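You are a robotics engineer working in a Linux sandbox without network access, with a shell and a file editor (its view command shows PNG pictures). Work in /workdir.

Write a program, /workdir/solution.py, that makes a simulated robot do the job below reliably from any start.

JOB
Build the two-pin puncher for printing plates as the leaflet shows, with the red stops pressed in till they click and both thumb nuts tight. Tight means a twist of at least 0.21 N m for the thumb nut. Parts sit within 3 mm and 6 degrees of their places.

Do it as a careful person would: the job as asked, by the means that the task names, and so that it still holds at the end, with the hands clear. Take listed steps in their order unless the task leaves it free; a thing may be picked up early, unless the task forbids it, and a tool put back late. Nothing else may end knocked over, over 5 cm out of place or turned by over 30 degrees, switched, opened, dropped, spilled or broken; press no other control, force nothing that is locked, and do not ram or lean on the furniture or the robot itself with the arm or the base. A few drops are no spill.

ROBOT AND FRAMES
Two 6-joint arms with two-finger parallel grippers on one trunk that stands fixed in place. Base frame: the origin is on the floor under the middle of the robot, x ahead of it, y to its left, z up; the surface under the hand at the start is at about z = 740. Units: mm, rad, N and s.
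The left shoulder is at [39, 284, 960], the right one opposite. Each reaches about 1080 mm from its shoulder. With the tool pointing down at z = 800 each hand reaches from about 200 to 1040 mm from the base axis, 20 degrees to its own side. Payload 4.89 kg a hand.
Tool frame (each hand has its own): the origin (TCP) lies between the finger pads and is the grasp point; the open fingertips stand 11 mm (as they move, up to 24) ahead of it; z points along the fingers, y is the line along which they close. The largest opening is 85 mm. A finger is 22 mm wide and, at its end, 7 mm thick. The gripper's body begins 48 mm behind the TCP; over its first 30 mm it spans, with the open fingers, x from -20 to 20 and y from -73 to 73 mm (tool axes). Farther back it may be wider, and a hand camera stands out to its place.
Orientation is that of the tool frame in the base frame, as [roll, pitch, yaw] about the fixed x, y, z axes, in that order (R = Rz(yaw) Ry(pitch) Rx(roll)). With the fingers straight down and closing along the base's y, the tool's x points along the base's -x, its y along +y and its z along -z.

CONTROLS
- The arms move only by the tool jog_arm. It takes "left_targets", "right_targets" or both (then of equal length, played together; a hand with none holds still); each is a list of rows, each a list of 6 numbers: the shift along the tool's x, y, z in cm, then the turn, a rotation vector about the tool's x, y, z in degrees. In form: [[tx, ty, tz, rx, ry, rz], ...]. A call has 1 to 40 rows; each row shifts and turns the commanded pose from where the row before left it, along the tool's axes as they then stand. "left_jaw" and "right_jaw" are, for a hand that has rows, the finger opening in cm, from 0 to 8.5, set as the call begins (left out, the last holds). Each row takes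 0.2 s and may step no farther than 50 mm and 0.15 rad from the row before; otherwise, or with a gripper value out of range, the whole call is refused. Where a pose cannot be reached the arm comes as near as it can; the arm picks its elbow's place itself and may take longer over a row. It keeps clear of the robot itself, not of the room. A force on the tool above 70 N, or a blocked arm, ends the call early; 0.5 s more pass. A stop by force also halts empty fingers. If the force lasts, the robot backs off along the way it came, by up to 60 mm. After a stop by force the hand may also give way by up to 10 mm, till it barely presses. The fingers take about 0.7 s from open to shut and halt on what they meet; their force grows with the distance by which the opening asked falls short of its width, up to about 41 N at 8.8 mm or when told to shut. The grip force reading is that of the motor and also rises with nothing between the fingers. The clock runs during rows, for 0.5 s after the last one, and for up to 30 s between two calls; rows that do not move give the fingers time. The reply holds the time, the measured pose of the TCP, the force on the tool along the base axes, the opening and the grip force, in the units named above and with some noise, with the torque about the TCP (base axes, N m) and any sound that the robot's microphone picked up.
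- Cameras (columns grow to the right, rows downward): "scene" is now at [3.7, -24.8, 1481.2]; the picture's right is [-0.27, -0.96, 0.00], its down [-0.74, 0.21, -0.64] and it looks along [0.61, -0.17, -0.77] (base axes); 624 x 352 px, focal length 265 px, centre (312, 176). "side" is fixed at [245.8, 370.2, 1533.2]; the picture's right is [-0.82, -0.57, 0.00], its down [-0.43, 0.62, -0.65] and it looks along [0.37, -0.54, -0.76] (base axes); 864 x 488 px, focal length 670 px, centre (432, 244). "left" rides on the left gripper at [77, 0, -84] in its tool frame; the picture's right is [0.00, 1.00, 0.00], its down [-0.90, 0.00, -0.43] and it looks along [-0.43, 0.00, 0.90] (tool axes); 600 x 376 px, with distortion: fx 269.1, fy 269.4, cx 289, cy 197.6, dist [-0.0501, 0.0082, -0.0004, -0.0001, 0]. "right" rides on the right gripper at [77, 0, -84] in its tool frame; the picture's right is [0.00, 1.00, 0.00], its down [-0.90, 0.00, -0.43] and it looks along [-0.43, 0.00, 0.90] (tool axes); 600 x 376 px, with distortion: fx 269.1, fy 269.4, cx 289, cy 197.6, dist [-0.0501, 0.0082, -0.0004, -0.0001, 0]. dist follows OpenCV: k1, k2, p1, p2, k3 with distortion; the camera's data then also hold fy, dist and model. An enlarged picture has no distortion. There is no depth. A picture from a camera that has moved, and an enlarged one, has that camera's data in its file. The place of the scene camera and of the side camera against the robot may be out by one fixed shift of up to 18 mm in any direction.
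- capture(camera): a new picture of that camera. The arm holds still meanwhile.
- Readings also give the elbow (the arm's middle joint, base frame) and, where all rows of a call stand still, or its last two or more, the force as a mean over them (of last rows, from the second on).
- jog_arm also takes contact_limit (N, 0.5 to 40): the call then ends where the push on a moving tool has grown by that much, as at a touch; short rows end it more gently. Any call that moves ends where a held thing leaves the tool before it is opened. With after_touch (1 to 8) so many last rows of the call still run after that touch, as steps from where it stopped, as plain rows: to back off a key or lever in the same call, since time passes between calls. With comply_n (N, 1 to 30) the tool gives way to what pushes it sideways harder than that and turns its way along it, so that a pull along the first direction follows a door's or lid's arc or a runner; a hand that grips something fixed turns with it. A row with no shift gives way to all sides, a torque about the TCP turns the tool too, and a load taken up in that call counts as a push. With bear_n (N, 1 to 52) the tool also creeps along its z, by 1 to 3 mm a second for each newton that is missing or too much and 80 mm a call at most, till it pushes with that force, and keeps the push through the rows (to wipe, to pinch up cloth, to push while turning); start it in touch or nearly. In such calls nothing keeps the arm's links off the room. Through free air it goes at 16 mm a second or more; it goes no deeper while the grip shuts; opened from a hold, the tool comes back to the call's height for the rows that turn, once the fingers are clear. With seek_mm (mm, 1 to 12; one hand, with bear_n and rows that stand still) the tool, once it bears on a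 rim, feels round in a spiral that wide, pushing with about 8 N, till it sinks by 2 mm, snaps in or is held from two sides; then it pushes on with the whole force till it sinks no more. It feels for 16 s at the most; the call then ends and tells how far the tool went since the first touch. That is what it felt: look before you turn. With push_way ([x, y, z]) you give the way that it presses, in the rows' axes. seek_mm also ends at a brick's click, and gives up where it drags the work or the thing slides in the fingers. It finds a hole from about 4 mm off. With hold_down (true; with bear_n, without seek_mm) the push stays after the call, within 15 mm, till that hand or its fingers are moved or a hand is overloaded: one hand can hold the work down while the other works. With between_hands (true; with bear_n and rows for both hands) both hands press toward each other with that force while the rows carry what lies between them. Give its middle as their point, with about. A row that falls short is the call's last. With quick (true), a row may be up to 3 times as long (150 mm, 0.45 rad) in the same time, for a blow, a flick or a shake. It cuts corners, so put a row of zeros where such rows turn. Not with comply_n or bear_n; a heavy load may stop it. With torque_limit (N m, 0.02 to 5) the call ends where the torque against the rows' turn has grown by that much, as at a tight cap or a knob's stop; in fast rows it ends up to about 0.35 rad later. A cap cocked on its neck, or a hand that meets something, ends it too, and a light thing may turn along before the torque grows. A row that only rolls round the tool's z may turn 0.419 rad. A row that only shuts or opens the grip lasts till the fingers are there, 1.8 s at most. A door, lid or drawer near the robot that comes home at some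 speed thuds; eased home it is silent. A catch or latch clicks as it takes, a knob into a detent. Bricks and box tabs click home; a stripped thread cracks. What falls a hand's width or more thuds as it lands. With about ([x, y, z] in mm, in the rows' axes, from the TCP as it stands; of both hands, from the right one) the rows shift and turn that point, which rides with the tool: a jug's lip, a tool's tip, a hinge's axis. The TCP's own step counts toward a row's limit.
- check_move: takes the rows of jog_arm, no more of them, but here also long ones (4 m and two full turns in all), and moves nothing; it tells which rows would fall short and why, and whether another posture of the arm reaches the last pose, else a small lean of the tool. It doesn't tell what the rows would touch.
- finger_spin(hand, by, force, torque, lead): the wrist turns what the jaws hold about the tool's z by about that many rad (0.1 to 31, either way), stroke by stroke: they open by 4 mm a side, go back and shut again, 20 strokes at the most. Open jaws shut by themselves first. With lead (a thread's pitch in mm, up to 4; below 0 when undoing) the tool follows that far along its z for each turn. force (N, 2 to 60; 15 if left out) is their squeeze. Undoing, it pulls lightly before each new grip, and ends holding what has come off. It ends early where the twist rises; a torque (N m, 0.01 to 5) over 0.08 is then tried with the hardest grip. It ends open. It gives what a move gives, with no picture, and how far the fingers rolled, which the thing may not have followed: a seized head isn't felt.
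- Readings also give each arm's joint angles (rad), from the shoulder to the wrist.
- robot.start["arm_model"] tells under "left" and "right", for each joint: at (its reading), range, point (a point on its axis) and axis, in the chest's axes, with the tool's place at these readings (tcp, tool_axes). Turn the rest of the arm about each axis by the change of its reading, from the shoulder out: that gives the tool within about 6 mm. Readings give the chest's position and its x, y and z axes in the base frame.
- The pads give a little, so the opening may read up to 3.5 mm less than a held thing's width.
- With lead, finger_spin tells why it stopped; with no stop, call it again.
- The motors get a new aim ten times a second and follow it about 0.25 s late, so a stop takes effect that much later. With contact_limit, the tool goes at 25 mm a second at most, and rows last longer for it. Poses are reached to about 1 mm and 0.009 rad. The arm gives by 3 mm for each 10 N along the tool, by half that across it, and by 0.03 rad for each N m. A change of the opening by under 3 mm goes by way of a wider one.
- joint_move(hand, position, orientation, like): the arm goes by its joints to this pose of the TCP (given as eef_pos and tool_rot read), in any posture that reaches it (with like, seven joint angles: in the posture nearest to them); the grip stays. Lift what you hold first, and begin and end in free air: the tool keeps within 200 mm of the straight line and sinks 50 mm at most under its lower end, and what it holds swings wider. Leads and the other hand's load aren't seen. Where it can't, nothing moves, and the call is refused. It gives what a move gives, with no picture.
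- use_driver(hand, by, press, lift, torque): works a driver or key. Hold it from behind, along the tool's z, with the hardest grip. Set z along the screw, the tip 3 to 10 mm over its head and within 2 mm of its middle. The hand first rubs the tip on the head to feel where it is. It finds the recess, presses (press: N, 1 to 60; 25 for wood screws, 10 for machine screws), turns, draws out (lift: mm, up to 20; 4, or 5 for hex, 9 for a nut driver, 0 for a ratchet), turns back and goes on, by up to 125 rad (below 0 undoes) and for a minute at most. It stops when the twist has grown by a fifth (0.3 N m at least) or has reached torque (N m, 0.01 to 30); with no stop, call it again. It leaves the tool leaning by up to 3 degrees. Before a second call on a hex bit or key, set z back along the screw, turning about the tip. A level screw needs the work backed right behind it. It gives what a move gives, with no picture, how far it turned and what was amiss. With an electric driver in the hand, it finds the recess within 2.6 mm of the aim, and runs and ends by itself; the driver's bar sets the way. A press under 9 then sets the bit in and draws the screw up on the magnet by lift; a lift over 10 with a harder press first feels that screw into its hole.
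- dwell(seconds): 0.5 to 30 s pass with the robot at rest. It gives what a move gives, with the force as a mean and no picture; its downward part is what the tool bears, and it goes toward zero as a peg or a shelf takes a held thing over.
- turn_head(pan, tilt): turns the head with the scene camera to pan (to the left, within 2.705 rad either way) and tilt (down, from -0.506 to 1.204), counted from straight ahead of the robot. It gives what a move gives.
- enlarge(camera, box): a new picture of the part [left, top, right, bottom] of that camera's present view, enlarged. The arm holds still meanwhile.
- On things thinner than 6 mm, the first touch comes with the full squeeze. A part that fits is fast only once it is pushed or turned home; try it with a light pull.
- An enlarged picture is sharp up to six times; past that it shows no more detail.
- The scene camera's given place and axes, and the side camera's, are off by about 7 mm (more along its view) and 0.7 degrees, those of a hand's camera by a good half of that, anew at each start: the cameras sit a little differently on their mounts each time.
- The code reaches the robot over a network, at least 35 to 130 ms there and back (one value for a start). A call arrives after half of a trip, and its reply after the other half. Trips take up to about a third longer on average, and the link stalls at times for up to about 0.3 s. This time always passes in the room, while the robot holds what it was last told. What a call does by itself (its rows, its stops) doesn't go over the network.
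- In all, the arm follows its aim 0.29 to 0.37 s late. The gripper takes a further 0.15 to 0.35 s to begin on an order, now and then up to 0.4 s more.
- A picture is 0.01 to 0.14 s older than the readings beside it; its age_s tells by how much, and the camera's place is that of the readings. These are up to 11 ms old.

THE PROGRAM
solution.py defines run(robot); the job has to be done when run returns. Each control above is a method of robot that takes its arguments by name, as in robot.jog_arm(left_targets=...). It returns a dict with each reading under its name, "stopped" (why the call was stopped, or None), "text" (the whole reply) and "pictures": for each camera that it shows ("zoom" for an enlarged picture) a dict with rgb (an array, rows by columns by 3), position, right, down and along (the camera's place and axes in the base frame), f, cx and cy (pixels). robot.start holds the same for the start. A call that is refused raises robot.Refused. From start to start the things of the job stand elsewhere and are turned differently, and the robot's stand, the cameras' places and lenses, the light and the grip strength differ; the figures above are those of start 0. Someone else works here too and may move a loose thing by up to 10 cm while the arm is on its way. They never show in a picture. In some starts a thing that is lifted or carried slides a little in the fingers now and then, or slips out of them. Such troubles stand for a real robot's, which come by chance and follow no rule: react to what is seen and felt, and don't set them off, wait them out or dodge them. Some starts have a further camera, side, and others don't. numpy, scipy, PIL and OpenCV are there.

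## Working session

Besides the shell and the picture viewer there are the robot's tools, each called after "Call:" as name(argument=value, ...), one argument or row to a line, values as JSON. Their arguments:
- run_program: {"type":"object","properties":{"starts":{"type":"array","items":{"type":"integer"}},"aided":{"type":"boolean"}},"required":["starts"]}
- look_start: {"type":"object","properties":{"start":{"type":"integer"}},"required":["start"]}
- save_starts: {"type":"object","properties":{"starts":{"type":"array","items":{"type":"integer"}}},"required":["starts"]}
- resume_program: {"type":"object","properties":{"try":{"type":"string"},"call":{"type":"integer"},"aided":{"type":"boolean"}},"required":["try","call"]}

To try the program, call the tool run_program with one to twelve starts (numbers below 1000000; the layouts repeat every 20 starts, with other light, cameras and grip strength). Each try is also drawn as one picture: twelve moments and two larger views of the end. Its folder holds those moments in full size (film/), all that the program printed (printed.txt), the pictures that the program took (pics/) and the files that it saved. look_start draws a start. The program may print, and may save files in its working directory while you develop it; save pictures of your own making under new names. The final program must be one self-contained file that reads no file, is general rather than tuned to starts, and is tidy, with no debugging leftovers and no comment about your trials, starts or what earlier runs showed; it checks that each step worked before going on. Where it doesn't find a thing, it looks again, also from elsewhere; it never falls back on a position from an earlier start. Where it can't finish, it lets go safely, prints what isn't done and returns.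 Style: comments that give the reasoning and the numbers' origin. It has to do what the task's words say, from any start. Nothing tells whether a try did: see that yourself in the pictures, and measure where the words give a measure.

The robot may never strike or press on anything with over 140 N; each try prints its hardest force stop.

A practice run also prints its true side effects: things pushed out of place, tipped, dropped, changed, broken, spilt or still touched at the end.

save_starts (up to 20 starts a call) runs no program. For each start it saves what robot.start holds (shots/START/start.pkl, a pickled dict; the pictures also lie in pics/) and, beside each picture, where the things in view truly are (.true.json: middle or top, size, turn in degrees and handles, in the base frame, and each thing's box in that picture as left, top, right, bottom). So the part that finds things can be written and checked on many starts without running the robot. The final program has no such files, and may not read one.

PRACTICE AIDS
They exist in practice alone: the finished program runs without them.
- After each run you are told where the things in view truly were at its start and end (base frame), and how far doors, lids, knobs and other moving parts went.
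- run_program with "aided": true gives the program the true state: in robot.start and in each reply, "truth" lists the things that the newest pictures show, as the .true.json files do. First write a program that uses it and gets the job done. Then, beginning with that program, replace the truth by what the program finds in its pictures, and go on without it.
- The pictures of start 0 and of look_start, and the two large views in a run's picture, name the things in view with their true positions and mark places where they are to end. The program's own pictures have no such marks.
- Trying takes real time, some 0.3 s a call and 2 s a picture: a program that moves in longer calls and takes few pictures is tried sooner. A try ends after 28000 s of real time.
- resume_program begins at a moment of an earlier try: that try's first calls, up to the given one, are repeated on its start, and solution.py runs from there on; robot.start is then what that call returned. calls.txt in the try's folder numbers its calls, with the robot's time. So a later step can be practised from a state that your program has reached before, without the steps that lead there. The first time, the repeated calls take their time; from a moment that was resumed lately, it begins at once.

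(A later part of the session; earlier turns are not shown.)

```bash
cd /workdir && ls -la . src dev && cat build.sh && wc -l src/*
```

```text
.:
total 76
drwxr-xr-x  9 agent agent  4096 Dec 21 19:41 .
drwxr-xr-x 22 root  root   4096 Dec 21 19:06 ..
drwxr-xr-x  2 agent agent  4096 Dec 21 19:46 __pycache__
-rwxr-xr-x  1 agent agent   231 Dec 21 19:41 build.sh
drwxr-xr-x  2 agent agent  4096 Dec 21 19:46 dev
-rw-r--r--  1 agent agent   993 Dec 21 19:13 ov.py
drwxr-xr-x  2 agent agent  4096 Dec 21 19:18 pics
drwxr-xr-x 10 agent agent  4096 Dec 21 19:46 runs
drwxr-xr-x 22 agent agent  4096 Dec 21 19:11 shots
-rw-r--r--  1 agent agent 24592 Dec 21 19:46 solution.py
drwxr-xr-x  2 agent agent  4096 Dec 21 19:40 src
drwxr-xr-x  3 agent agent  4096 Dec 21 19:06 start0

dev:
total 80
drwxr-xr-x 2 agent agent 4096 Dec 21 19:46 .
drwxr-xr-x 9 agent agent 4096 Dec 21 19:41 ..
-rw-r--r-- 1 agent agent 2802 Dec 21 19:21 base.py
-rw-r--r-- 1 agent agent 5008 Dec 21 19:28 cal0.py
-rw-r--r-- 1 agent agent  325 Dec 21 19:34 cal3.pkl
-rw-r--r-- 1 agent agent 1544 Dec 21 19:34 dims.py
-rw-r--r-- 1 agent agent 3287 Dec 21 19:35 dims2.py
-rw-r--r-- 1 agent agent 1032 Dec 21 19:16 e1.py
-rw-r--r-- 1 agent agent 1363 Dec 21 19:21 e2.py
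-rw-r--r-- 1 agent agent  944 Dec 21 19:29 e3.py
-rw-r--r-- 1 agent agent 1284 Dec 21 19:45 lib.py
-rw-r--r-- 1 agent agent 5125 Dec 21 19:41 m1.py
-rw-r--r-- 1 agent agent  714 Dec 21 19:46 m2.py
-rw-r--r-- 1 agent agent  457 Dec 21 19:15 mont.py
-rw-r--r-- 1 agent agent 1022 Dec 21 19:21 reach.py
-rw-r--r-- 1 agent agent  533 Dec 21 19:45 t1.py
-rw-r--r-- 1 agent agent 1143 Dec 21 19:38 t_cal.py
-rw-r--r-- 1 agent agent  484 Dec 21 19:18 v1.py

src:
total 44
drwxr-xr-x 2 agent agent 4096 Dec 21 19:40 .
drwxr-xr-x 9 agent agent 4096 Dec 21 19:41 ..
-rw-r--r-- 1 agent agent 1629 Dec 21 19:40 10_geom.py
-rw-r--r-- 1 agent agent 1112 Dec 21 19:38 15_debug.py
-rw-r--r-- 1 agent agent 3690 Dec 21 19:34 20_shape.py
-rw-r--r-- 1 agent agent 1492 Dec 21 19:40 25_parts.py
-rw-r--r-- 1 agent agent 6938 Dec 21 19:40 30_view.py
-rw-r--r-- 1 agent agent 7056 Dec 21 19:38 40_hand.py
-rw-r--r-- 1 agent agent 1961 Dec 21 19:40 50_calib.py
#!/bin/sh
# ./build.sh [extra file]: the library plus an experiment, or the whole program
cd /workdir
if [ -n "$1" ]; then cat src/[1-5]*.py "$@" > solution.py; else cat src/*.py > solution.py; fi
python3 -m py_compile solution.py
   74 src/10_geom.py
   17 src/15_debug.py
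   87 src/20_shape.py
   32 src/25_parts.py
  144 src/30_view.py
  163 src/40_hand.py
   40 src/50_calib.py
  557 total
```

```bash
cd /workdir && cat src/10_geom.py src/15_debug.py src/20_shape.py src/25_parts.py
```

```text
import itertools

import cv2
import numpy as np
from scipy.spatial.transform import Rotation

# ------------------------------------------------------------------ poses
# A pose is a 4x4 matrix; lengths are in mm, angles in rad.

EX, EY, EZ = np.eye(3)


def pose(position=(0, 0, 0), rotvec=(0, 0, 0)):
    T = np.eye(4)
    T[:3, :3] = Rotation.from_rotvec(np.array(rotvec, float)).as_matrix()
    T[:3, 3] = position
    return T


def upright(position, yaw=0.0):
    return pose(position, (0, 0, yaw))


def inv(T):
    return np.linalg.inv(T)


def apply(T, points):
    return np.asarray(points, float) @ T[:3, :3].T + T[:3, 3]


def shifted(T, by):
    return pose(by) @ T


def twisted(T, twist):
    """T after a shift and a turn about its own origin, both in outer axes."""
    out = pose(rotvec=twist[3:]) @ T
    out[:3, 3] = T[:3, 3] + twist[:3]
    return out


def turn_between(A, B):
    """The rotation vector, in outer axes, that takes A's axes to B's."""
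    return Rotation.from_matrix(B[:3, :3] @ A[:3, :3].T).as_rotvec()


def yaw_of(T):
    return np.arctan2(T[1, 0], T[0, 0])


def wrap(angle):
    return (angle + np.pi) % (2 * np.pi) - np.pi


def norm(v):
    return np.linalg.norm(v, axis=-1)


def unit(v):
    return v / np.maximum(norm(v), 1e-9)[..., None]


def flat_distance(A, B):
    return norm(A[:2, 3] - B[:2, 3])


def hand_down(position, yaw=0.0, lean=0.0):
    """Tool pose with the fingers down and the camera looking along `yaw`.

    A positive lean swings the fingertips forward, the way the camera looks.
    """
    return upright(position, yaw) @ pose(rotvec=(0, np.pi - lean, 0))


# DEBUG-BEGIN
import pickle
np.set_printoptions(precision=2, suppress=True, linewidth=200)
CALLS = [0]
def trace(hand, control, args):
    CALLS[0] += 1
    r = hand.reply
    extra = {k: v for k, v in r.items() if k not in ('text', 'pictures', 'truth', 't', 'stopped', 'head pan, tilt') and not k.startswith(('left_', 'right_', 'chest')) and 'joints allow' not in k}
    a = {k: (len(v) if 'targets' in k else v) for k, v in args.items() if k not in ('push_way', 'hand')}
    tail = r['text'].split('head pan, tilt')[-1].split('\n')[1:]
    print(f"  #{CALLS[0]} t{r['t']} {hand.side[0]} {control} {list(a.items())} -> {np.array(hand.read('eef_pos'))} w{hand.opening} g{hand.read('finger_force')} F{hand.read('contact_force')} M{hand.read('moment')}", extra or '', [t[:150] for t in tail] or '')
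def trace_view(hand, pic):
    CALLS[0] += 1
    pickle.dump(dict(pic={k: v for k, v in pic.items() if k != 'rgb'}, tcp=hand.tcp, mount=hand.mount, lens=hand.lens, side=hand.side, opening=hand.opening, truth=hand.reply.get('truth')), open(f'v{CALLS[0]:03d}.pkl', 'wb'))
    print(f'  #{CALLS[0]} pic')
# DEBUG-END

# ----------------------------------------------------------------- shapes

def circle(x, y, z, r):
    a = np.linspace(0, 2 * np.pi, int(np.clip(6 * r, 20, 64)), endpoint=False)
    ring = np.c_[np.cos(a), np.sin(a), 0 * a]
    return r * ring + (x, y, z), np.cross(EZ, ring)


def line(a, b):
    a, b = np.array(a, float), np.array(b, float)
    n = int(np.clip(norm(b - a) / 1.2, 3, 60))
    t = (np.arange(n)[:, None] + 0.5) / n
    return a + t * (b - a), np.tile(unit(b - a), (n, 1))


class Shape:
    """A part as boxes, posts and holes, with its origin at its foot.

    box: (half x, half y, bottom, top)
    post: (x, y, radius, bottom, top, chamfer)
    hole: (x, y, radius, height of its mouth, chamfer)
    """

    def __init__(self, boxes=(), posts=(), holes=()):
        self.boxes, self.posts, self.holes = boxes, posts, holes
        self.height = max([b[3] for b in boxes] + [p[4] for p in posts])
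        self.radius = max([np.hypot(*b[:2]) for b in boxes] + [p[2] for p in posts])

    def outline(self, eye):
        """Points on the edges as seen from `eye`, and their directions.

        The third result says where to test whether each point is hidden: a
        hole's inner edge lies inside the solid, so its mouth stands for it.
        """
        edges, lift = [], []
        for hx, hy, z0, z1 in self.boxes:
            corners = [(hx, hy), (-hx, hy), (-hx, -hy), (hx, -hy)]
            for a, b in zip(corners, corners[1:] + corners[:1]):
                edges += [line((*a, z), (*b, z)) for z in (z0, z1)]
        for x, y, r, z0, z1, c in self.posts:
            edges += [circle(x, y, z0 + c, r), circle(x, y, z1 - c, r)]
            if c:
                edges += [circle(x, y, z1, r - c)]
            away = np.hypot(eye[0] - x, eye[1] - y)
            if away > 2 * r:
                for side in (1, -1):
                    a = np.arctan2(eye[1] - y, eye[0] - x) + side * np.arccos(r / away)
                    at = (x + r * np.cos(a), y + r * np.sin(a))
                    edges.append(line((*at, z0 + c), (*at, z1 - c)))
        lift += [0] * len(edges)
        for x, y, r, z, c in self.holes:
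            edges.append(circle(x, y, z, r + c))
            lift.append(0)
            if c:
                edges.append(circle(x, y, z - c, r))
                lift.append(c)
        points, ways = (np.vstack(e) for e in zip(*edges))
        lift = np.repeat(lift, [len(e[0]) for e in edges])
        return points, ways, points + lift[:, None] * EZ

    def hides(self, points, eye, grown=-0.15):
        """Whether the solid, grown by so much, stands between eye and points."""
        ray = eye - points
        ray[abs(ray) < 1e-9] = 1e-9

        def slab(axis, low, high):
            t = (np.array([[low - grown], [high + grown]]) - points[:, axis]) / ray[:, axis]
            return t.min(0), t.max(0)

        def tube(x, y, r):
            p, d = points[:, :2] - (x, y), ray[:, :2]
            a, b, c = (d * d).sum(1), (p * d).sum(1), (p * p).sum(1) - (r + grown) ** 2
            root = np.sqrt(np.maximum(b * b - a * c, 0))
            return (-b - root) / a, (-b + root) / a

        solids = [[slab(0, -hx, hx), slab(1, -hy, hy), slab(2, z0, z1)]
                  for hx, hy, z0, z1 in self.boxes]
        for x, y, r, z0, z1, c in self.posts:
            solids += [[tube(x, y, r), slab(2, z0 + c, z1 - c)],
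                       [tube(x, y, r - c), slab(2, z0, z1)]]
        hidden = np.zeros(len(points), bool)
        for spans in solids:
            enter, leave = np.max([s[0] for s in spans], 0), np.min([s[1] for s in spans], 0)
            hidden |= np.maximum(enter, 0) < np.minimum(leave, 1)
        return hidden


# -------------------------------------------------------------- the parts
# All sizes were measured in close pictures of the kit.

def pair(x, y, *rest):
    return [(x, y, *rest), (-x, y, *rest)]


BASE_TOP, POCKET_DEPTH, SEAT_DEPTH = 20.0, 8.0, 4.0
POCKET, STOP_HOLE, STUD = (50, -12), (22, 14), (95, 17)

SHAPES = {
    'base': Shape(boxes=[(125, 50, 0, BASE_TOP)],
                  posts=pair(*STUD, 4, BASE_TOP - 2, 61, 1.1),
                  holes=pair(*POCKET, 10.4, BASE_TOP, 0.8) + pair(*STOP_HOLE, 3.3, BASE_TOP, 0.8)),
    'die': Shape(posts=[(0, 0, 10, 0, 21.2, 0.75)], holes=[(0, 0, 3.3, 21.2, 0.75)]),
    'stop': Shape(posts=[(0, 0, 6.9, 7.5, 20.5, 0.2), (0, 0, 3, 0, 8.5, 0)]),
    'spacer': Shape(posts=[(0, 0, 10.5, 0, 15, 0.6)], holes=[(0, 0, 4.4, 15, 0.65)]),
    'plate': Shape(boxes=[(110, 28, 0, 13)],
                   holes=pair(95, 16, 4.4, 13, 0.7) + pair(50, -13, 9.2, 13, 0.7)),
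    'nut': Shape(posts=[(0, 0, 14, 5, 14, 0.6), (0, 0, 8, 0, 6, 0)], holes=[(0, 0, 4.4, 14, 0.6)]),
    'spring': Shape(posts=[(0, 0, 8.8, 0, 1.4, 0), (0, 0, 8.1, 1.4, 22.3, 0), (0, 0, 8.8, 22.3, 23.7, 0)],
                    holes=[(0, 0, 4.2, 23.7, 0)]),
    'pin': Shape(posts=[(0, 0, 3.15, 0, 31.5, 0.7), (0, 0, 8, 30.3, 43, 0.5), (0, 0, 4, 41.8, 51.8, 0.9)]),
    'bar': Shape(boxes=[(68, 12, 0, 13)], posts=[(0, 0, 19.7, 24.5, 37, 1.3), (0, 0, 8, 12, 25, 0)],
                 holes=pair(50, 0, 4.7, 13, 0)),
}


def body_of(kind):
    return [(SHAPES[kind], np.eye(4))]
```

```bash
cd /workdir && cat src/30_view.py src/40_hand.py src/50_calib.py
```

```text
# ------------------------------------------------------ pictures and fits
# A "body" is a list of (shape, pose in the body's frame).

class View:
    """One enlarged, and so undistorted, picture with its camera's pose."""

    def __init__(self, picture, camera, lens=1.0):
        self.rgb, self.stated_f = picture['rgb'], picture['f']
        self.place(camera, lens)
        self.centre = np.array([picture['cx'], picture['cy']]) - 0.5
        self.size = np.array(self.rgb.shape[1::-1])
        # The root lifts the dark tones, where the die and the base have their edges.
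        self.smooth = cv2.GaussianBlur(16 * np.sqrt(self.rgb.astype(np.float32) + 8), (0, 0), 1)
        self.gx, self.gy = (cv2.Sobel(self.smooth, -1, *d, scale=1 / 8) for d in ((1, 0), (0, 1)))
        # Most of any picture is plain, so the median slope is the camera's grain.
        self.faint = max(1.0, 3 * np.median(np.hypot(norm(self.gx), norm(self.gy))))

    def place(self, camera, lens):
        self.camera, self.eye, self.f = camera, camera[:3, 3], self.stated_f * lens

    def project(self, points):
        q = apply(inv(self.camera), points)
        return self.f * q[..., :2] / np.maximum(q[..., 2:], 1) + self.centre

    def on_level(self, uv, z):
        """Where the rays through pixels meet the level z."""
        xy = (np.asarray(uv, float) - self.centre) / self.f
        ray = np.concatenate([xy, np.ones_like(xy[..., :1])], -1) @ self.camera[:3, :3].T
        return self.eye + ray * (z - self.eye[2]) / np.minimum(ray[..., 2:], -1e-3)

    def inside(self, uv, border=2):
        return ((uv >= border) & (uv < self.size - border - 1)).all(-1)

    def pixels_per_mm(self, point):
        return self.f / max(apply(inv(self.camera), point)[2], 1)

    @staticmethod
    def sample(image, uv):
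        uv = np.atleast_2d(uv).astype(np.float32)
        grid = uv if uv.ndim == 3 else uv[None]
        out = cv2.remap(image, grid[..., 0], grid[..., 1], cv2.INTER_LINEAR,
                        borderMode=cv2.BORDER_REPLICATE)
        return out if uv.ndim == 3 else out[0]

    def hidden(self, points, solids, grown=-0.15):
        hidden = np.zeros(len(points), bool)
        for shape, T in solids:
            hidden |= shape.hides(apply(inv(T), points), apply(inv(T), self.eye), grown)
        return hidden

    def edges(self, body, T, cover=()):
        """The body's visible edge points, their pixels and their normals there."""
        solids = [(shape, T @ L) for shape, L in body]
        found = []
        for shape, S in solids:
            points, ways, tests = shape.outline(apply(inv(S), self.eye))
            found.append((apply(S, points), ways @ S[:3, :3].T, apply(S, tests)))
        points, ways, tests = (np.vstack(a) for a in zip(*found))
        uv = self.project(points)
        seen = self.inside(uv) & ~self.hidden(tests, solids) & ~self.hidden(tests, cover, 0.5)
        along = unit(self.project(points + 0.1 * ways) - uv)
        return points[seen], uv[seen], np.c_[-along[:, 1], along[:, 0]][seen]

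    def slope(self, uv, normals):
        """The change of colour across each edge, at a row of pixels per edge."""
        nx, ny = normals.T[..., None, None].astype(np.float32)
        return norm(self.sample(self.gx, uv) * nx + self.sample(self.gy, uv) * ny)

    def nearest_edges(self, uv, normals, reach):
        """How far along each normal the best edge lies; NaN where there is none."""
        steps = np.arange(-reach - 0.5, reach + 0.51, 0.5)
        g = self.slope(uv[:, None] + steps[:, None] * normals[:, None], normals)
        mid = g[:, 1:-1]
        peak = (mid > g[:, :-2]) & (mid >= g[:, 2:]) & (mid > self.faint)
        merit = peak * np.minimum(mid, 4 * self.faint) * np.exp(-(steps[1:-1] / reach) ** 2)
        i, row = merit.argmax(1) + 1, np.arange(len(uv))
        a, b, c = g[row, i - 1], g[row, i], g[row, i + 1]
        offset = steps[i] + 0.25 * (a - c) / np.minimum(a - 2 * b + c, -1e-6)
        return np.where(peak.any(1), offset, np.nan)

    def best_shift(self, uv, normals, reach):
        """The shift of an outline, in pixels, that lays it on the most edges."""
        pick = slice(None, None, max(1, len(uv) // 250))
        uv, normals, best = uv[pick], normals[pick], np.zeros(2)
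        step = max(1.0, reach / 24)
        for span, by in ((reach, step), (step, step / 3)):
            axis = np.arange(-span, span + by / 2, by)
            shifts = best + np.stack(np.meshgrid(axis, axis), -1).reshape(-1, 2)
            g = self.slope(uv[:, None] + shifts, normals)
            merit = (g / (g + 3 * self.faint)).mean(0)
            best = shifts[merit.argmax()]
        return best, merit.max()


ON_TABLE = np.eye(6)[[0, 1, 5]]
SLIDE_FLAT = np.eye(6)[:2]
SLIDE = np.eye(6)[:3]


def robust_step(J, miss, scale):
    """Solve J step = miss, with little heed to rows that are off by more than `scale`."""
    step = np.zeros(J.shape[1])
    for _ in range(8):
        w = 1 / (1 + ((miss - J @ step) / scale) ** 2)
        step = np.linalg.solve(J.T @ (w[:, None] * J) + 0.02 * np.eye(len(step)), J.T @ (w * miss))
    return step


def fit(views, body, T, freedoms, search=0.0, cover=None):
    """Move a body along the given twists till its edges lie on the pictures'.

    With `search` (mm) it first tries all places that far along the first two
    twists. `cover(view)` lists solids that may hide it. Returns the pose and
    the share of its visible edges that the pictures show.
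    """
    covers = [cover(v) if cover else () for v in views]
    scales = [v.pixels_per_mm(T[:3, 3]) for v in views]
    if search:
        points, uv, normals = views[0].edges(body, T, covers[0])
        if len(points) < 12:
            return T, 0.0
        shift, _ = views[0].best_shift(uv, normals, search * scales[0])
        mid = points.mean(0)
        J = views[0].project(mid + freedoms[:2, :3]) - views[0].project(mid)
        T = shifted(T, np.linalg.solve(J.T, shift) @ freedoms[:2, :3])
    # The last reach is under a chamfer's width, so that its two edges aren't mixed up.
    for reach in (2.0, 1.4, 1.0, 0.6, 0.4, 0.3):
        rows, misses = [], []
        for view, hides, scale in zip(views, covers, scales):
            points, uv, normals = view.edges(body, T, hides)
            if not len(points):
                continue
            arms = points - T[:3, 3]
            moved = [view.project(points + 1e-3 * (t[:3] + np.cross(t[3:], arms))) for t in freedoms]
            rows.append(((np.array(moved) - uv) * normals).sum(-1).T * 1e3 / scale)
            misses.append(view.nearest_edges(uv, normals, max(1.5, reach * scale)) / scale)
        if not rows or np.isfinite(np.concatenate(misses)).sum() < 12:
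            return T, 0.0
        J, miss = np.vstack(rows), np.concatenate(misses)
        seen = np.isfinite(miss)
        T = twisted(T, robust_step(J[seen], miss[seen], reach / 3) @ freedoms)
    return T, seen.mean()


# -------------------------------------------------------------- the hands

class Trouble(Exception):
    """A step didn't go as planned; the message says what was seen."""


def tip_lead(opening):
    """How far the fingertips stand ahead of the TCP (found by touching the table)."""
    return float(np.interp(opening, (0, 16, 30, 43, 56, 70, 85), (23.8, 24.1, 23.6, 22.2, 19.8, 16.2, 11)))


def stated_mount():
    """The hand camera in the tool frame, as the robot's description gives it."""
    c, s = np.cos(np.radians(25.5)), np.sin(np.radians(25.5))
    mount = pose((77, 0, -84))
    mount[:3, :3] = np.array([[0, 1, 0], [-c, 0, -s], [-s, 0, c]]).T
    return mount


class Hand:
    """One arm with its gripper and camera.

    Every move is reckoned from the measured pose, so nothing drifts and no
    stop has to be accounted for.
    """

    STILL = [[0.0] * 6]

    def __init__(self, robot, side):
        self.robot, self.side, self.reply = robot, side, robot.start
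        self.outward = 1 if side == 'left' else -1
        self.mount, self.lens, self.calibrated = stated_mount(), 1.0, False
        picture = robot.start['pictures'][side]
        self.frame = np.array(picture['rgb'].shape[1::-1])
        self.focal, self.middle = picture['f'], np.array([picture['cx'], picture['cy']])
        model = robot.start['arm_model'][side]
        p, across = np.array(model['point']), np.array(model['axis'][1])
        self.shoulder = p[0] + robot.start['chest position']
        self.stretch = norm(np.cross(p[3] - p[1], across)) + norm(np.cross(p[4] - p[3], across))
        self.wrist_aside = (p[5] - p[0]) @ across
        self.wrist_link = abs((p[6] - p[5]) @ model['axis'][5])
        self.wrist_to_tcp = abs((model['tcp'] - p[5]) @ model['axis'][6])

    # Readings

    def read(self, name):
        return self.reply[f'{self.side}_{name}']

    @property
    def tcp(self):
        return pose(self.read('eef_pos'), Rotation.from_euler('xyz', self.read('tool_rot')).as_rotvec())

    @property
    def opening(self):
        return self.read('grip_width')

    # Reach

    def heading(self, T):
        """The direction of the upright plane in which the arm works at this pose."""
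        wrist = T[:3, 3] - self.wrist_to_tcp * T[:3, 2] - self.shoulder
        aside = np.clip(self.wrist_aside / norm(wrist[:2]), -1, 1)
        return np.arctan2(wrist[1], wrist[0]) - np.arcsin(aside)

    def yaw(self, T):
        """The hand's yaw, counted the way round that the last joint can go."""
        return self.heading(T) + wrap(np.arctan2(T[1, 1], T[0, 1]) - np.pi / 2 - self.heading(T))

    def spare_reach(self, T):
        """How many mm the arm has left at this pose; below 0 it can't get there."""
        heading = self.heading(T)
        across = np.array([-np.sin(heading), np.cos(heading), 0])
        wrist = T[:3, 3] - self.wrist_to_tcp * T[:3, 2] - self.shoulder
        span = norm(np.cross(wrist - self.wrist_link * unit(np.cross(T[:3, 2], across)), across))
        # The last joint ends at 3.05 rad, and the elbow folds no closer than 130 mm.
        if abs(self.yaw(T) - heading) > 2.85 or span < 160:
            return -100.0
        return self.stretch - span

    # Moving

    def call(self, control, **arguments):
        self.reply = getattr(self.robot, control)(**arguments)
        trace(self, control, arguments)
        return self.reply

    def jog(self, rows, jaw=None, **options):
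        if jaw is not None:
            options[f'{self.side}_jaw'] = float(np.clip(jaw / 10, 0, 8.5))
        for i in range(0, len(rows), 40):
            if self.call('jog_arm', **{f'{self.side}_targets': rows[i:i + 40]}, **options)['stopped']:
                break
        return self.reply['stopped']

    def between(self, A, B, step):
        """Poses from A to B, at most `step` mm and 0.14 rad apart."""
        spin = self.yaw(B) - self.yaw(A)
        tip = turn_between(A, pose(rotvec=spin * -EZ) @ B)
        way = B[:3, 3] - A[:3, 3]
        n = int(np.ceil(max(norm(way) / step, np.hypot(spin, norm(tip)) / 0.14, 1e-6)))
        return [twisted(twisted(A, np.r_[way, tip] * t), np.r_[0, 0, 0, spin * t * EZ])
                for t in np.arange(1, n + 1) / n]

    def rows_to(self, goals, step):
        rows, at = [], self.tcp
        for goal in goals:
            for T in self.between(at, goal, step):
                move, at = inv(at) @ T, T
                turn = Rotation.from_matrix(move[:3, :3]).as_rotvec(degrees=True)
                rows.append([*(move[:3, 3] / 10).tolist(), *turn.tolist()])
            rows += self.STILL  # lest the arm, which lags, cut the corner
        return rows

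    def go(self, *goals, step=40, jaw=None):
        """Go through free air, and wait till the arm is steady enough for a picture."""
        stopped = self.jog(self.rows_to(goals, step) + self.STILL * 2, jaw)
        miss = norm(self.tcp[:3, 3] - goals[-1][:3, 3])
        if stopped or miss > 8:
            raise Trouble(f'the {self.side} hand stopped {miss:.0f} mm short ({stopped})')

    def trim(self, goal):
        """Null what a move left over. The arm aims at whole mm, so 0.6 mm is as near as it gets."""
        for _ in range(3):
            miss = goal[:3, 3] - self.tcp[:3, 3]
            whole = np.where(abs(miss) > 0.6, np.round(miss), 0)
            if not whole[:2].any() and abs(whole[2]) < 2:
                break
            self.go(shifted(self.tcp, whole))

    def feel(self, goal, limit, step=2.0):
        """Go slowly toward a pose; true if a touch ended the move."""
        return bool(self.jog(self.rows_to([goal], step), contact_limit=limit))

    def set_jaw(self, opening):
        # The gripper begins up to 0.75 s late and then needs up to 0.7 s.
        self.jog(self.STILL * 6, opening)

    def push(self, force, seconds=1.0, **options):
        """Bear straight down with so many newtons."""
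        way = (self.tcp[:3, :3].T @ -EZ).tolist()
        return self.jog(self.STILL * int(5 * seconds), bear_n=force, push_way=way, **options)

    # Seeing

    def look(self, points, margin=12.0):
        """An enlarged picture that takes in these points and `margin` mm around them."""
        q = apply(inv(self.tcp @ self.mount), np.atleast_2d(points))
        depth = np.maximum(q[:, 2:], 20)
        uv, pad = self.focal * q[:, :2] / depth + self.middle, self.focal * margin / depth
        low, high = (uv - pad).min(0), (uv + pad).max(0)
        # Past six times a picture shows no more detail.
        size = self.frame * np.clip(((high - low) / self.frame).max(), 1 / 6, 1)
        corner = np.clip((low + high - size) / 2, 0, self.frame - size)
        return self.enlarge([*corner, *(corner + size)])

    def enlarge(self, box):
        reply = self.robot.enlarge(camera=self.side, box=[int(round(b)) for b in box])
        # The place given with a picture is less true than the tool's reading.
        view = View(reply['pictures']['zoom'], self.tcp @ self.mount, self.lens)
        trace_view(self, reply['pictures']['zoom'])
        return view


def calibrate(hand, shots, body, T):
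    """Find how the camera truly sits on the hand, from pictures of one resting body.

    `shots` are (view, tool pose). One mount, one focal length and one pose of
    the body have to explain them all. At first the pictures disagree by many
    mm, so each is fitted on its own to learn which pixels show which edge.
    Returns the body's pose and each picture's median miss in mm.
    """
    def varied(x):
        return (hand.mount @ pose(x[:3], x[3:6] / 300), hand.lens + x[6] / 300,
                twisted(T, np.r_[x[7:10], 0, 0, x[10] / 100]))

    def misses(x):
        mount, lens, S = varied(x)
        out = []
        for (view, tcp), (points, uv, normals) in zip(shots, matches):
            view.place(tcp @ mount, lens)
            out.append(((uv - view.project(apply(S, points))) * normals).sum(1)
                       / view.pixels_per_mm(S[:3, 3]))
        return out

    for search, reach in ((16, 1.5), (4, 1.0), (0, 0.8), (0, 0.5), (0, 0.4), (0, 0.4)):
        matches = []
        for view, _ in shots:
            S = T
            if search:
                S = fit([view], body, S, ON_TABLE, search)[0]
                S = fit([view], body, S, np.eye(6)[[0, 1, 2, 5]])[0]
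            points, uv, normals = view.edges(body, S)
            offset = view.nearest_edges(uv, normals, max(1.5, reach * view.pixels_per_mm(S[:3, 3])))
            ok = np.isfinite(offset)
            matches.append((apply(inv(S), points[ok]), (uv + offset[:, None] * normals)[ok], normals[ok]))
        for scale in (3 * reach, reach / 3) if search else (reach / 3,):
            miss = np.concatenate(misses(np.zeros(11)))
            J = np.array([miss - np.concatenate(misses(0.01 * x)) for x in np.eye(11)]).T / 0.01
            hand.mount, hand.lens, T = varied(robust_step(J, miss, scale))
        errors = [np.median(abs(m)) if len(m) > 50 else np.inf for m in misses(np.zeros(11))]
    return T, errors
```

```bash
cd /workdir && cat dev/m1.py dev/lib.py dev/mont.py
```

```text
NAMES={'punch base':'base','punch die':'die','back stop':'stop','spacer':'spacer','guide plate':'plate','thumb nut':'nut','die spring':'spring','punch pin':'pin','press bar':'bar'}
GRIP={'die':(20,10.5),'stop':(14,9.5),'spacer':(21,3),'plate':(56,2.5),'nut':(28,4),'spring':(17.6,7),'pin':(16,32),'bar':(40,22)}
def run(robot):
    H={s:Hand(robot,s) for s in('left','right')}
    parts={}
    for t in robot.start['truth']:
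        if t['name'] in NAMES: parts.setdefault(NAMES[t['name']],[]).append(upright((*t['centre'][:2],t['foot_top_z'][0]),np.radians(t['yaw'])))
    B=parts['base'][0]
    def sync():
        r=max((h.reply for h in H.values()),key=lambda r:r['t'])
        for h in H.values(): h.reply=r
    def park(h): h.go(shifted(h.tcp,(0,0,max(0,950-h.tcp[2,3]))),hand_down((350,620*h.outward,1050))); sync()
    cur=[None]
    def use(s):
        sync()
        if cur[0]==s: return H[s]
        park(H['left' if s=='right' else 'right']); cur[0]=s; h=H[s]
        if not h.calibrated:
            nonlocal B
            shots=[]; mid=apply(B,[0,0,20])
            for yaw,lean,dist,off in [(0,-0.3,300,(0,0)),(-1.5,0,280,(0,60)),(0.4,0.25,300,(0,-70)),(1.5,0,270,(30,50)),(1.3,-0.3,330,(0,-60))]:
                T=hand_down((0,0,0),yaw,lean); C=T@h.mount
                T[:3,3]=mid-apply(C,[off[1],-off[0],dist])
                h.go(T); shots.append((h.look(apply(B,[[x,y,20] for x in(-125,125) for y in(-50,50)])),h.tcp))
            B,e=calibrate(h,shots,body_of('base'),B); h.calibrated=True
            D=inv(stated_mount())@h.mount
            print('CAL',s,B[:3,3],yaw_of(B),np.array(e),D[:3,3],1000*Rotation.from_matrix(D[:3,:3]).as_rotvec(),h.lens)
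        return h
    built=[(SHAPES['base'],np.eye(4))]
    def pick(h,kind,T,yaw):
        w,tip=GRIP[kind]; S=SHAPES[kind]
        h.go(shifted(h.tcp,(0,0,max(0,900-h.tcp[2,3]))),hand_down(T[:3,3]+[0,0,S.height+115],yaw),jaw=min(w+14,85))
        v=h.look(apply(T,[0,0,S.height/2]),S.radius+15)
        T1,sc=fit([v],body_of(kind),T,ON_TABLE if kind in('plate','bar') else SLIDE_FLAT,5); print('FIT',kind,T1[:3,3],sc); T=T1
        G=hand_down(T[:3,3]+[0,0,tip+tip_lead(w)],yaw)
        h.go(shifted(G,(0,0,S.height-tip+8))); h.trim(shifted(G,(0,0,S.height-tip+8)))
        h.feel(G,5,4); h.trim(G)
        h.set_jaw(0); L=inv(h.tcp)@T
        h.look(apply(T,[0,0,S.height/2]),S.radius+15)
        h.go(shifted(h.tcp,(0,0,15)),step=5); h.go(shifted(h.tcp,(0,0,880-h.tcp[2,3])))
        return L
    def place(h,kind,L,seat,yaw,rise):
        nonlocal B
        w,tip=GRIP[kind]; S=SHAPES[kind]
        def goal():
            G=B@seat
            if kind not in('plate','bar'): G=upright(G[:3,3],yaw+yaw_of(hand_down((0,0,0))@L))
            return G@inv(L)
        h.go(shifted(goal(),(0,0,95)))
        T=h.tcp@L
        v=h.look(apply(T,[0,0,S.height/2]),S.radius+15)
        T1,sc=fit([v],body_of(kind),T,np.array([np.r_[h.tcp[:3,0],0,0,0],np.r_[h.tcp[:3,1],0,0,0],np.r_[h.tcp[:3,2],0,0,0],np.r_[0,0,0,h.tcp[:3,1]]]),3)
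        print('INHAND',kind,(inv(h.tcp)@T1)[:3,3]-L[:3,3],np.degrees(turn_between(L,inv(h.tcp)@T1)),sc)
        v=h.look(apply(B,[[x,y,20] for x in(-125,125) for y in(-50,50)]))
        B1,sc=fit([v],built,B,ON_TABLE,4,lambda v:[(S,T)]); print('BASE',B1[:3,3],yaw_of(B1),sc); B=B1
        G=goal(); h.go(shifted(G,(0,0,rise+3))); h.trim(shifted(G,(0,0,rise+3)))
        h.feel(shifted(G,(0,0,-4)),8); print('DEPTH',kind,h.tcp[:3,3]-G[:3,3])
        if h.tcp[2,3]-G[2,3]>2 and kind not in('stop','nut'): h.push(10,seek_mm=3); print('DEPTH',kind,h.tcp[:3,3]-G[:3,3])
        if kind=='stop':
            for f in (15,25,40): h.push(f,2); print('DEPTH',kind,h.tcp[:3,3]-G[:3,3])
        if kind=='nut':
            for i in range(3):
                h.call('finger_spin',hand=h.side,by=31,force=30,torque=0.3,lead=1.25); print('DEPTH',kind,h.tcp[:3,3]-G[:3,3]); print(h.reply['text'].split('head pan')[1])
                if i==1: break
        h.set_jaw(w+10); h.go(shifted(h.tcp,(0,0,110)))
        T=B@seat; v=h.look(apply(T,[0,0,S.height/2]),S.radius+15)
        T1,sc=fit([v],body_of(kind),T,SLIDE,3,lambda v:[(s,B@l) for s,l in built[1:]]); print('PLACED',kind,(inv(T)@T1)[:3,3],sc)
        built.append((S,seat))
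    by=yaw_of(B)
    plan=[('die',i,pose((k*50,-12,12)),8) for i,k in enumerate((1,-1))]+[('stop',i,pose((k*22,14,12.5)),7.5) for i,k in enumerate((1,-1))]+[('spacer',i,pose((k*95,17,20)),41) for i,k in enumerate((1,-1))]
    plan+=[('plate',0,pose((0,1,35)),26)]+[('nut',i,pose((k*95,17,48)),13) for i,k in enumerate((1,-1))]+[('spring',i,pose((k*50,-12,44)),4) for i,k in enumerate((1,-1))]+[('pin',i,pose((k*50,-12,37.4)),30.3) for i,k in enumerate((1,-1))]+[('bar',0,pose((0,-12,80.4)),9)]
    for kind,i,seat,rise in plan:
        T=parts[kind][i]; print('=====',kind,i)
        h=use('left' if kind in('die','stop','spacer','pin') else 'right')
        yaw=0
        if kind=='plate': yaw=wrap(yaw_of(T)+np.pi); yaw=wrap(yaw_of(T))
        if kind=='bar': yaw=wrap(2*(yaw_of(T)+np.pi/2))/2; T=upright(T[:3,3],yaw-np.pi/2)
        L=pick(h,kind,T,yaw)
        place(h,kind,L,seat,0,rise)
    park(h)
import glob,sys,os
for f in sorted(glob.glob('/workdir/src/[1-5]*.py')): exec(open(f).read())
def load(run):
    d=glob.glob(f'/workdir/runs/{run}*')[0]; P=sorted(glob.glob(d+'/pics/*_zoom.png'),key=lambda f:int(os.path.basename(f).split('_')[0])); K=sorted(glob.glob(d+'/v*.pkl'),key=lambda f:int(os.path.basename(f)[1:-4])); out={}
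    for p,k in zip(P[-len(K):],K):
        m=pickle.load(open(k,'rb')); m['png']=p; out[int(os.path.basename(k)[1:-4])]=m
    return out
def view(m):
    pic=dict(m['pic'],rgb=cv2.imread(m['png'])[...,::-1].copy()); return View(pic,m['tcp']@m['mount'],m['lens'])
def draw(v,*bodies,g=0.7):
    im=(255*(v.rgb[:376,:600,::-1]/255.)**g).astype(np.uint8).copy()
    for (b,T),col in zip(bodies,itertools.cycle([(0,0,255),(255,0,255),(255,255,0)])):
        for u in v.edges(b,T)[1]: im[min(im.shape[0]-1,int(round(u[1]))),min(im.shape[1]-1,int(round(u[0])))]=col
    out=np.zeros((376,600,3),np.uint8); out[:im.shape[0],:im.shape[1]]=im
    return out
def sheet(ims,cols=2,name='/workdir/pics/a.png',scale=1):
    ims=list(ims)
    while len(ims)%cols: ims.append(np.zeros_like(ims[0]))
    im=np.vstack([np.hstack(ims[i:i+cols]) for i in range(0,len(ims),cols)])
    cv2.imwrite(name,cv2.resize(im,None,fx=scale,fy=scale,interpolation=cv2.INTER_AREA))
import sys, cv2, numpy as np
# usage: mont.py out cols scale files...
out,cols,sc=sys.argv[1],int(sys.argv[2]),float(sys.argv[3])
ims=[cv2.imread(f) for f in sys.argv[4:]]
h,w=ims[0].shape[:2]; w=int(w*sc);h=int(h*sc)
ims=[cv2.resize(i,(w,h),interpolation=cv2.INTER_AREA if sc<1 else cv2.INTER_CUBIC) for i in ims]
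while len(ims)%cols: ims.append(np.zeros_like(ims[0]))
cv2.imwrite(out,np.vstack([np.hstack(ims[i:i+cols]) for i in range(0,len(ims),cols)]))
```

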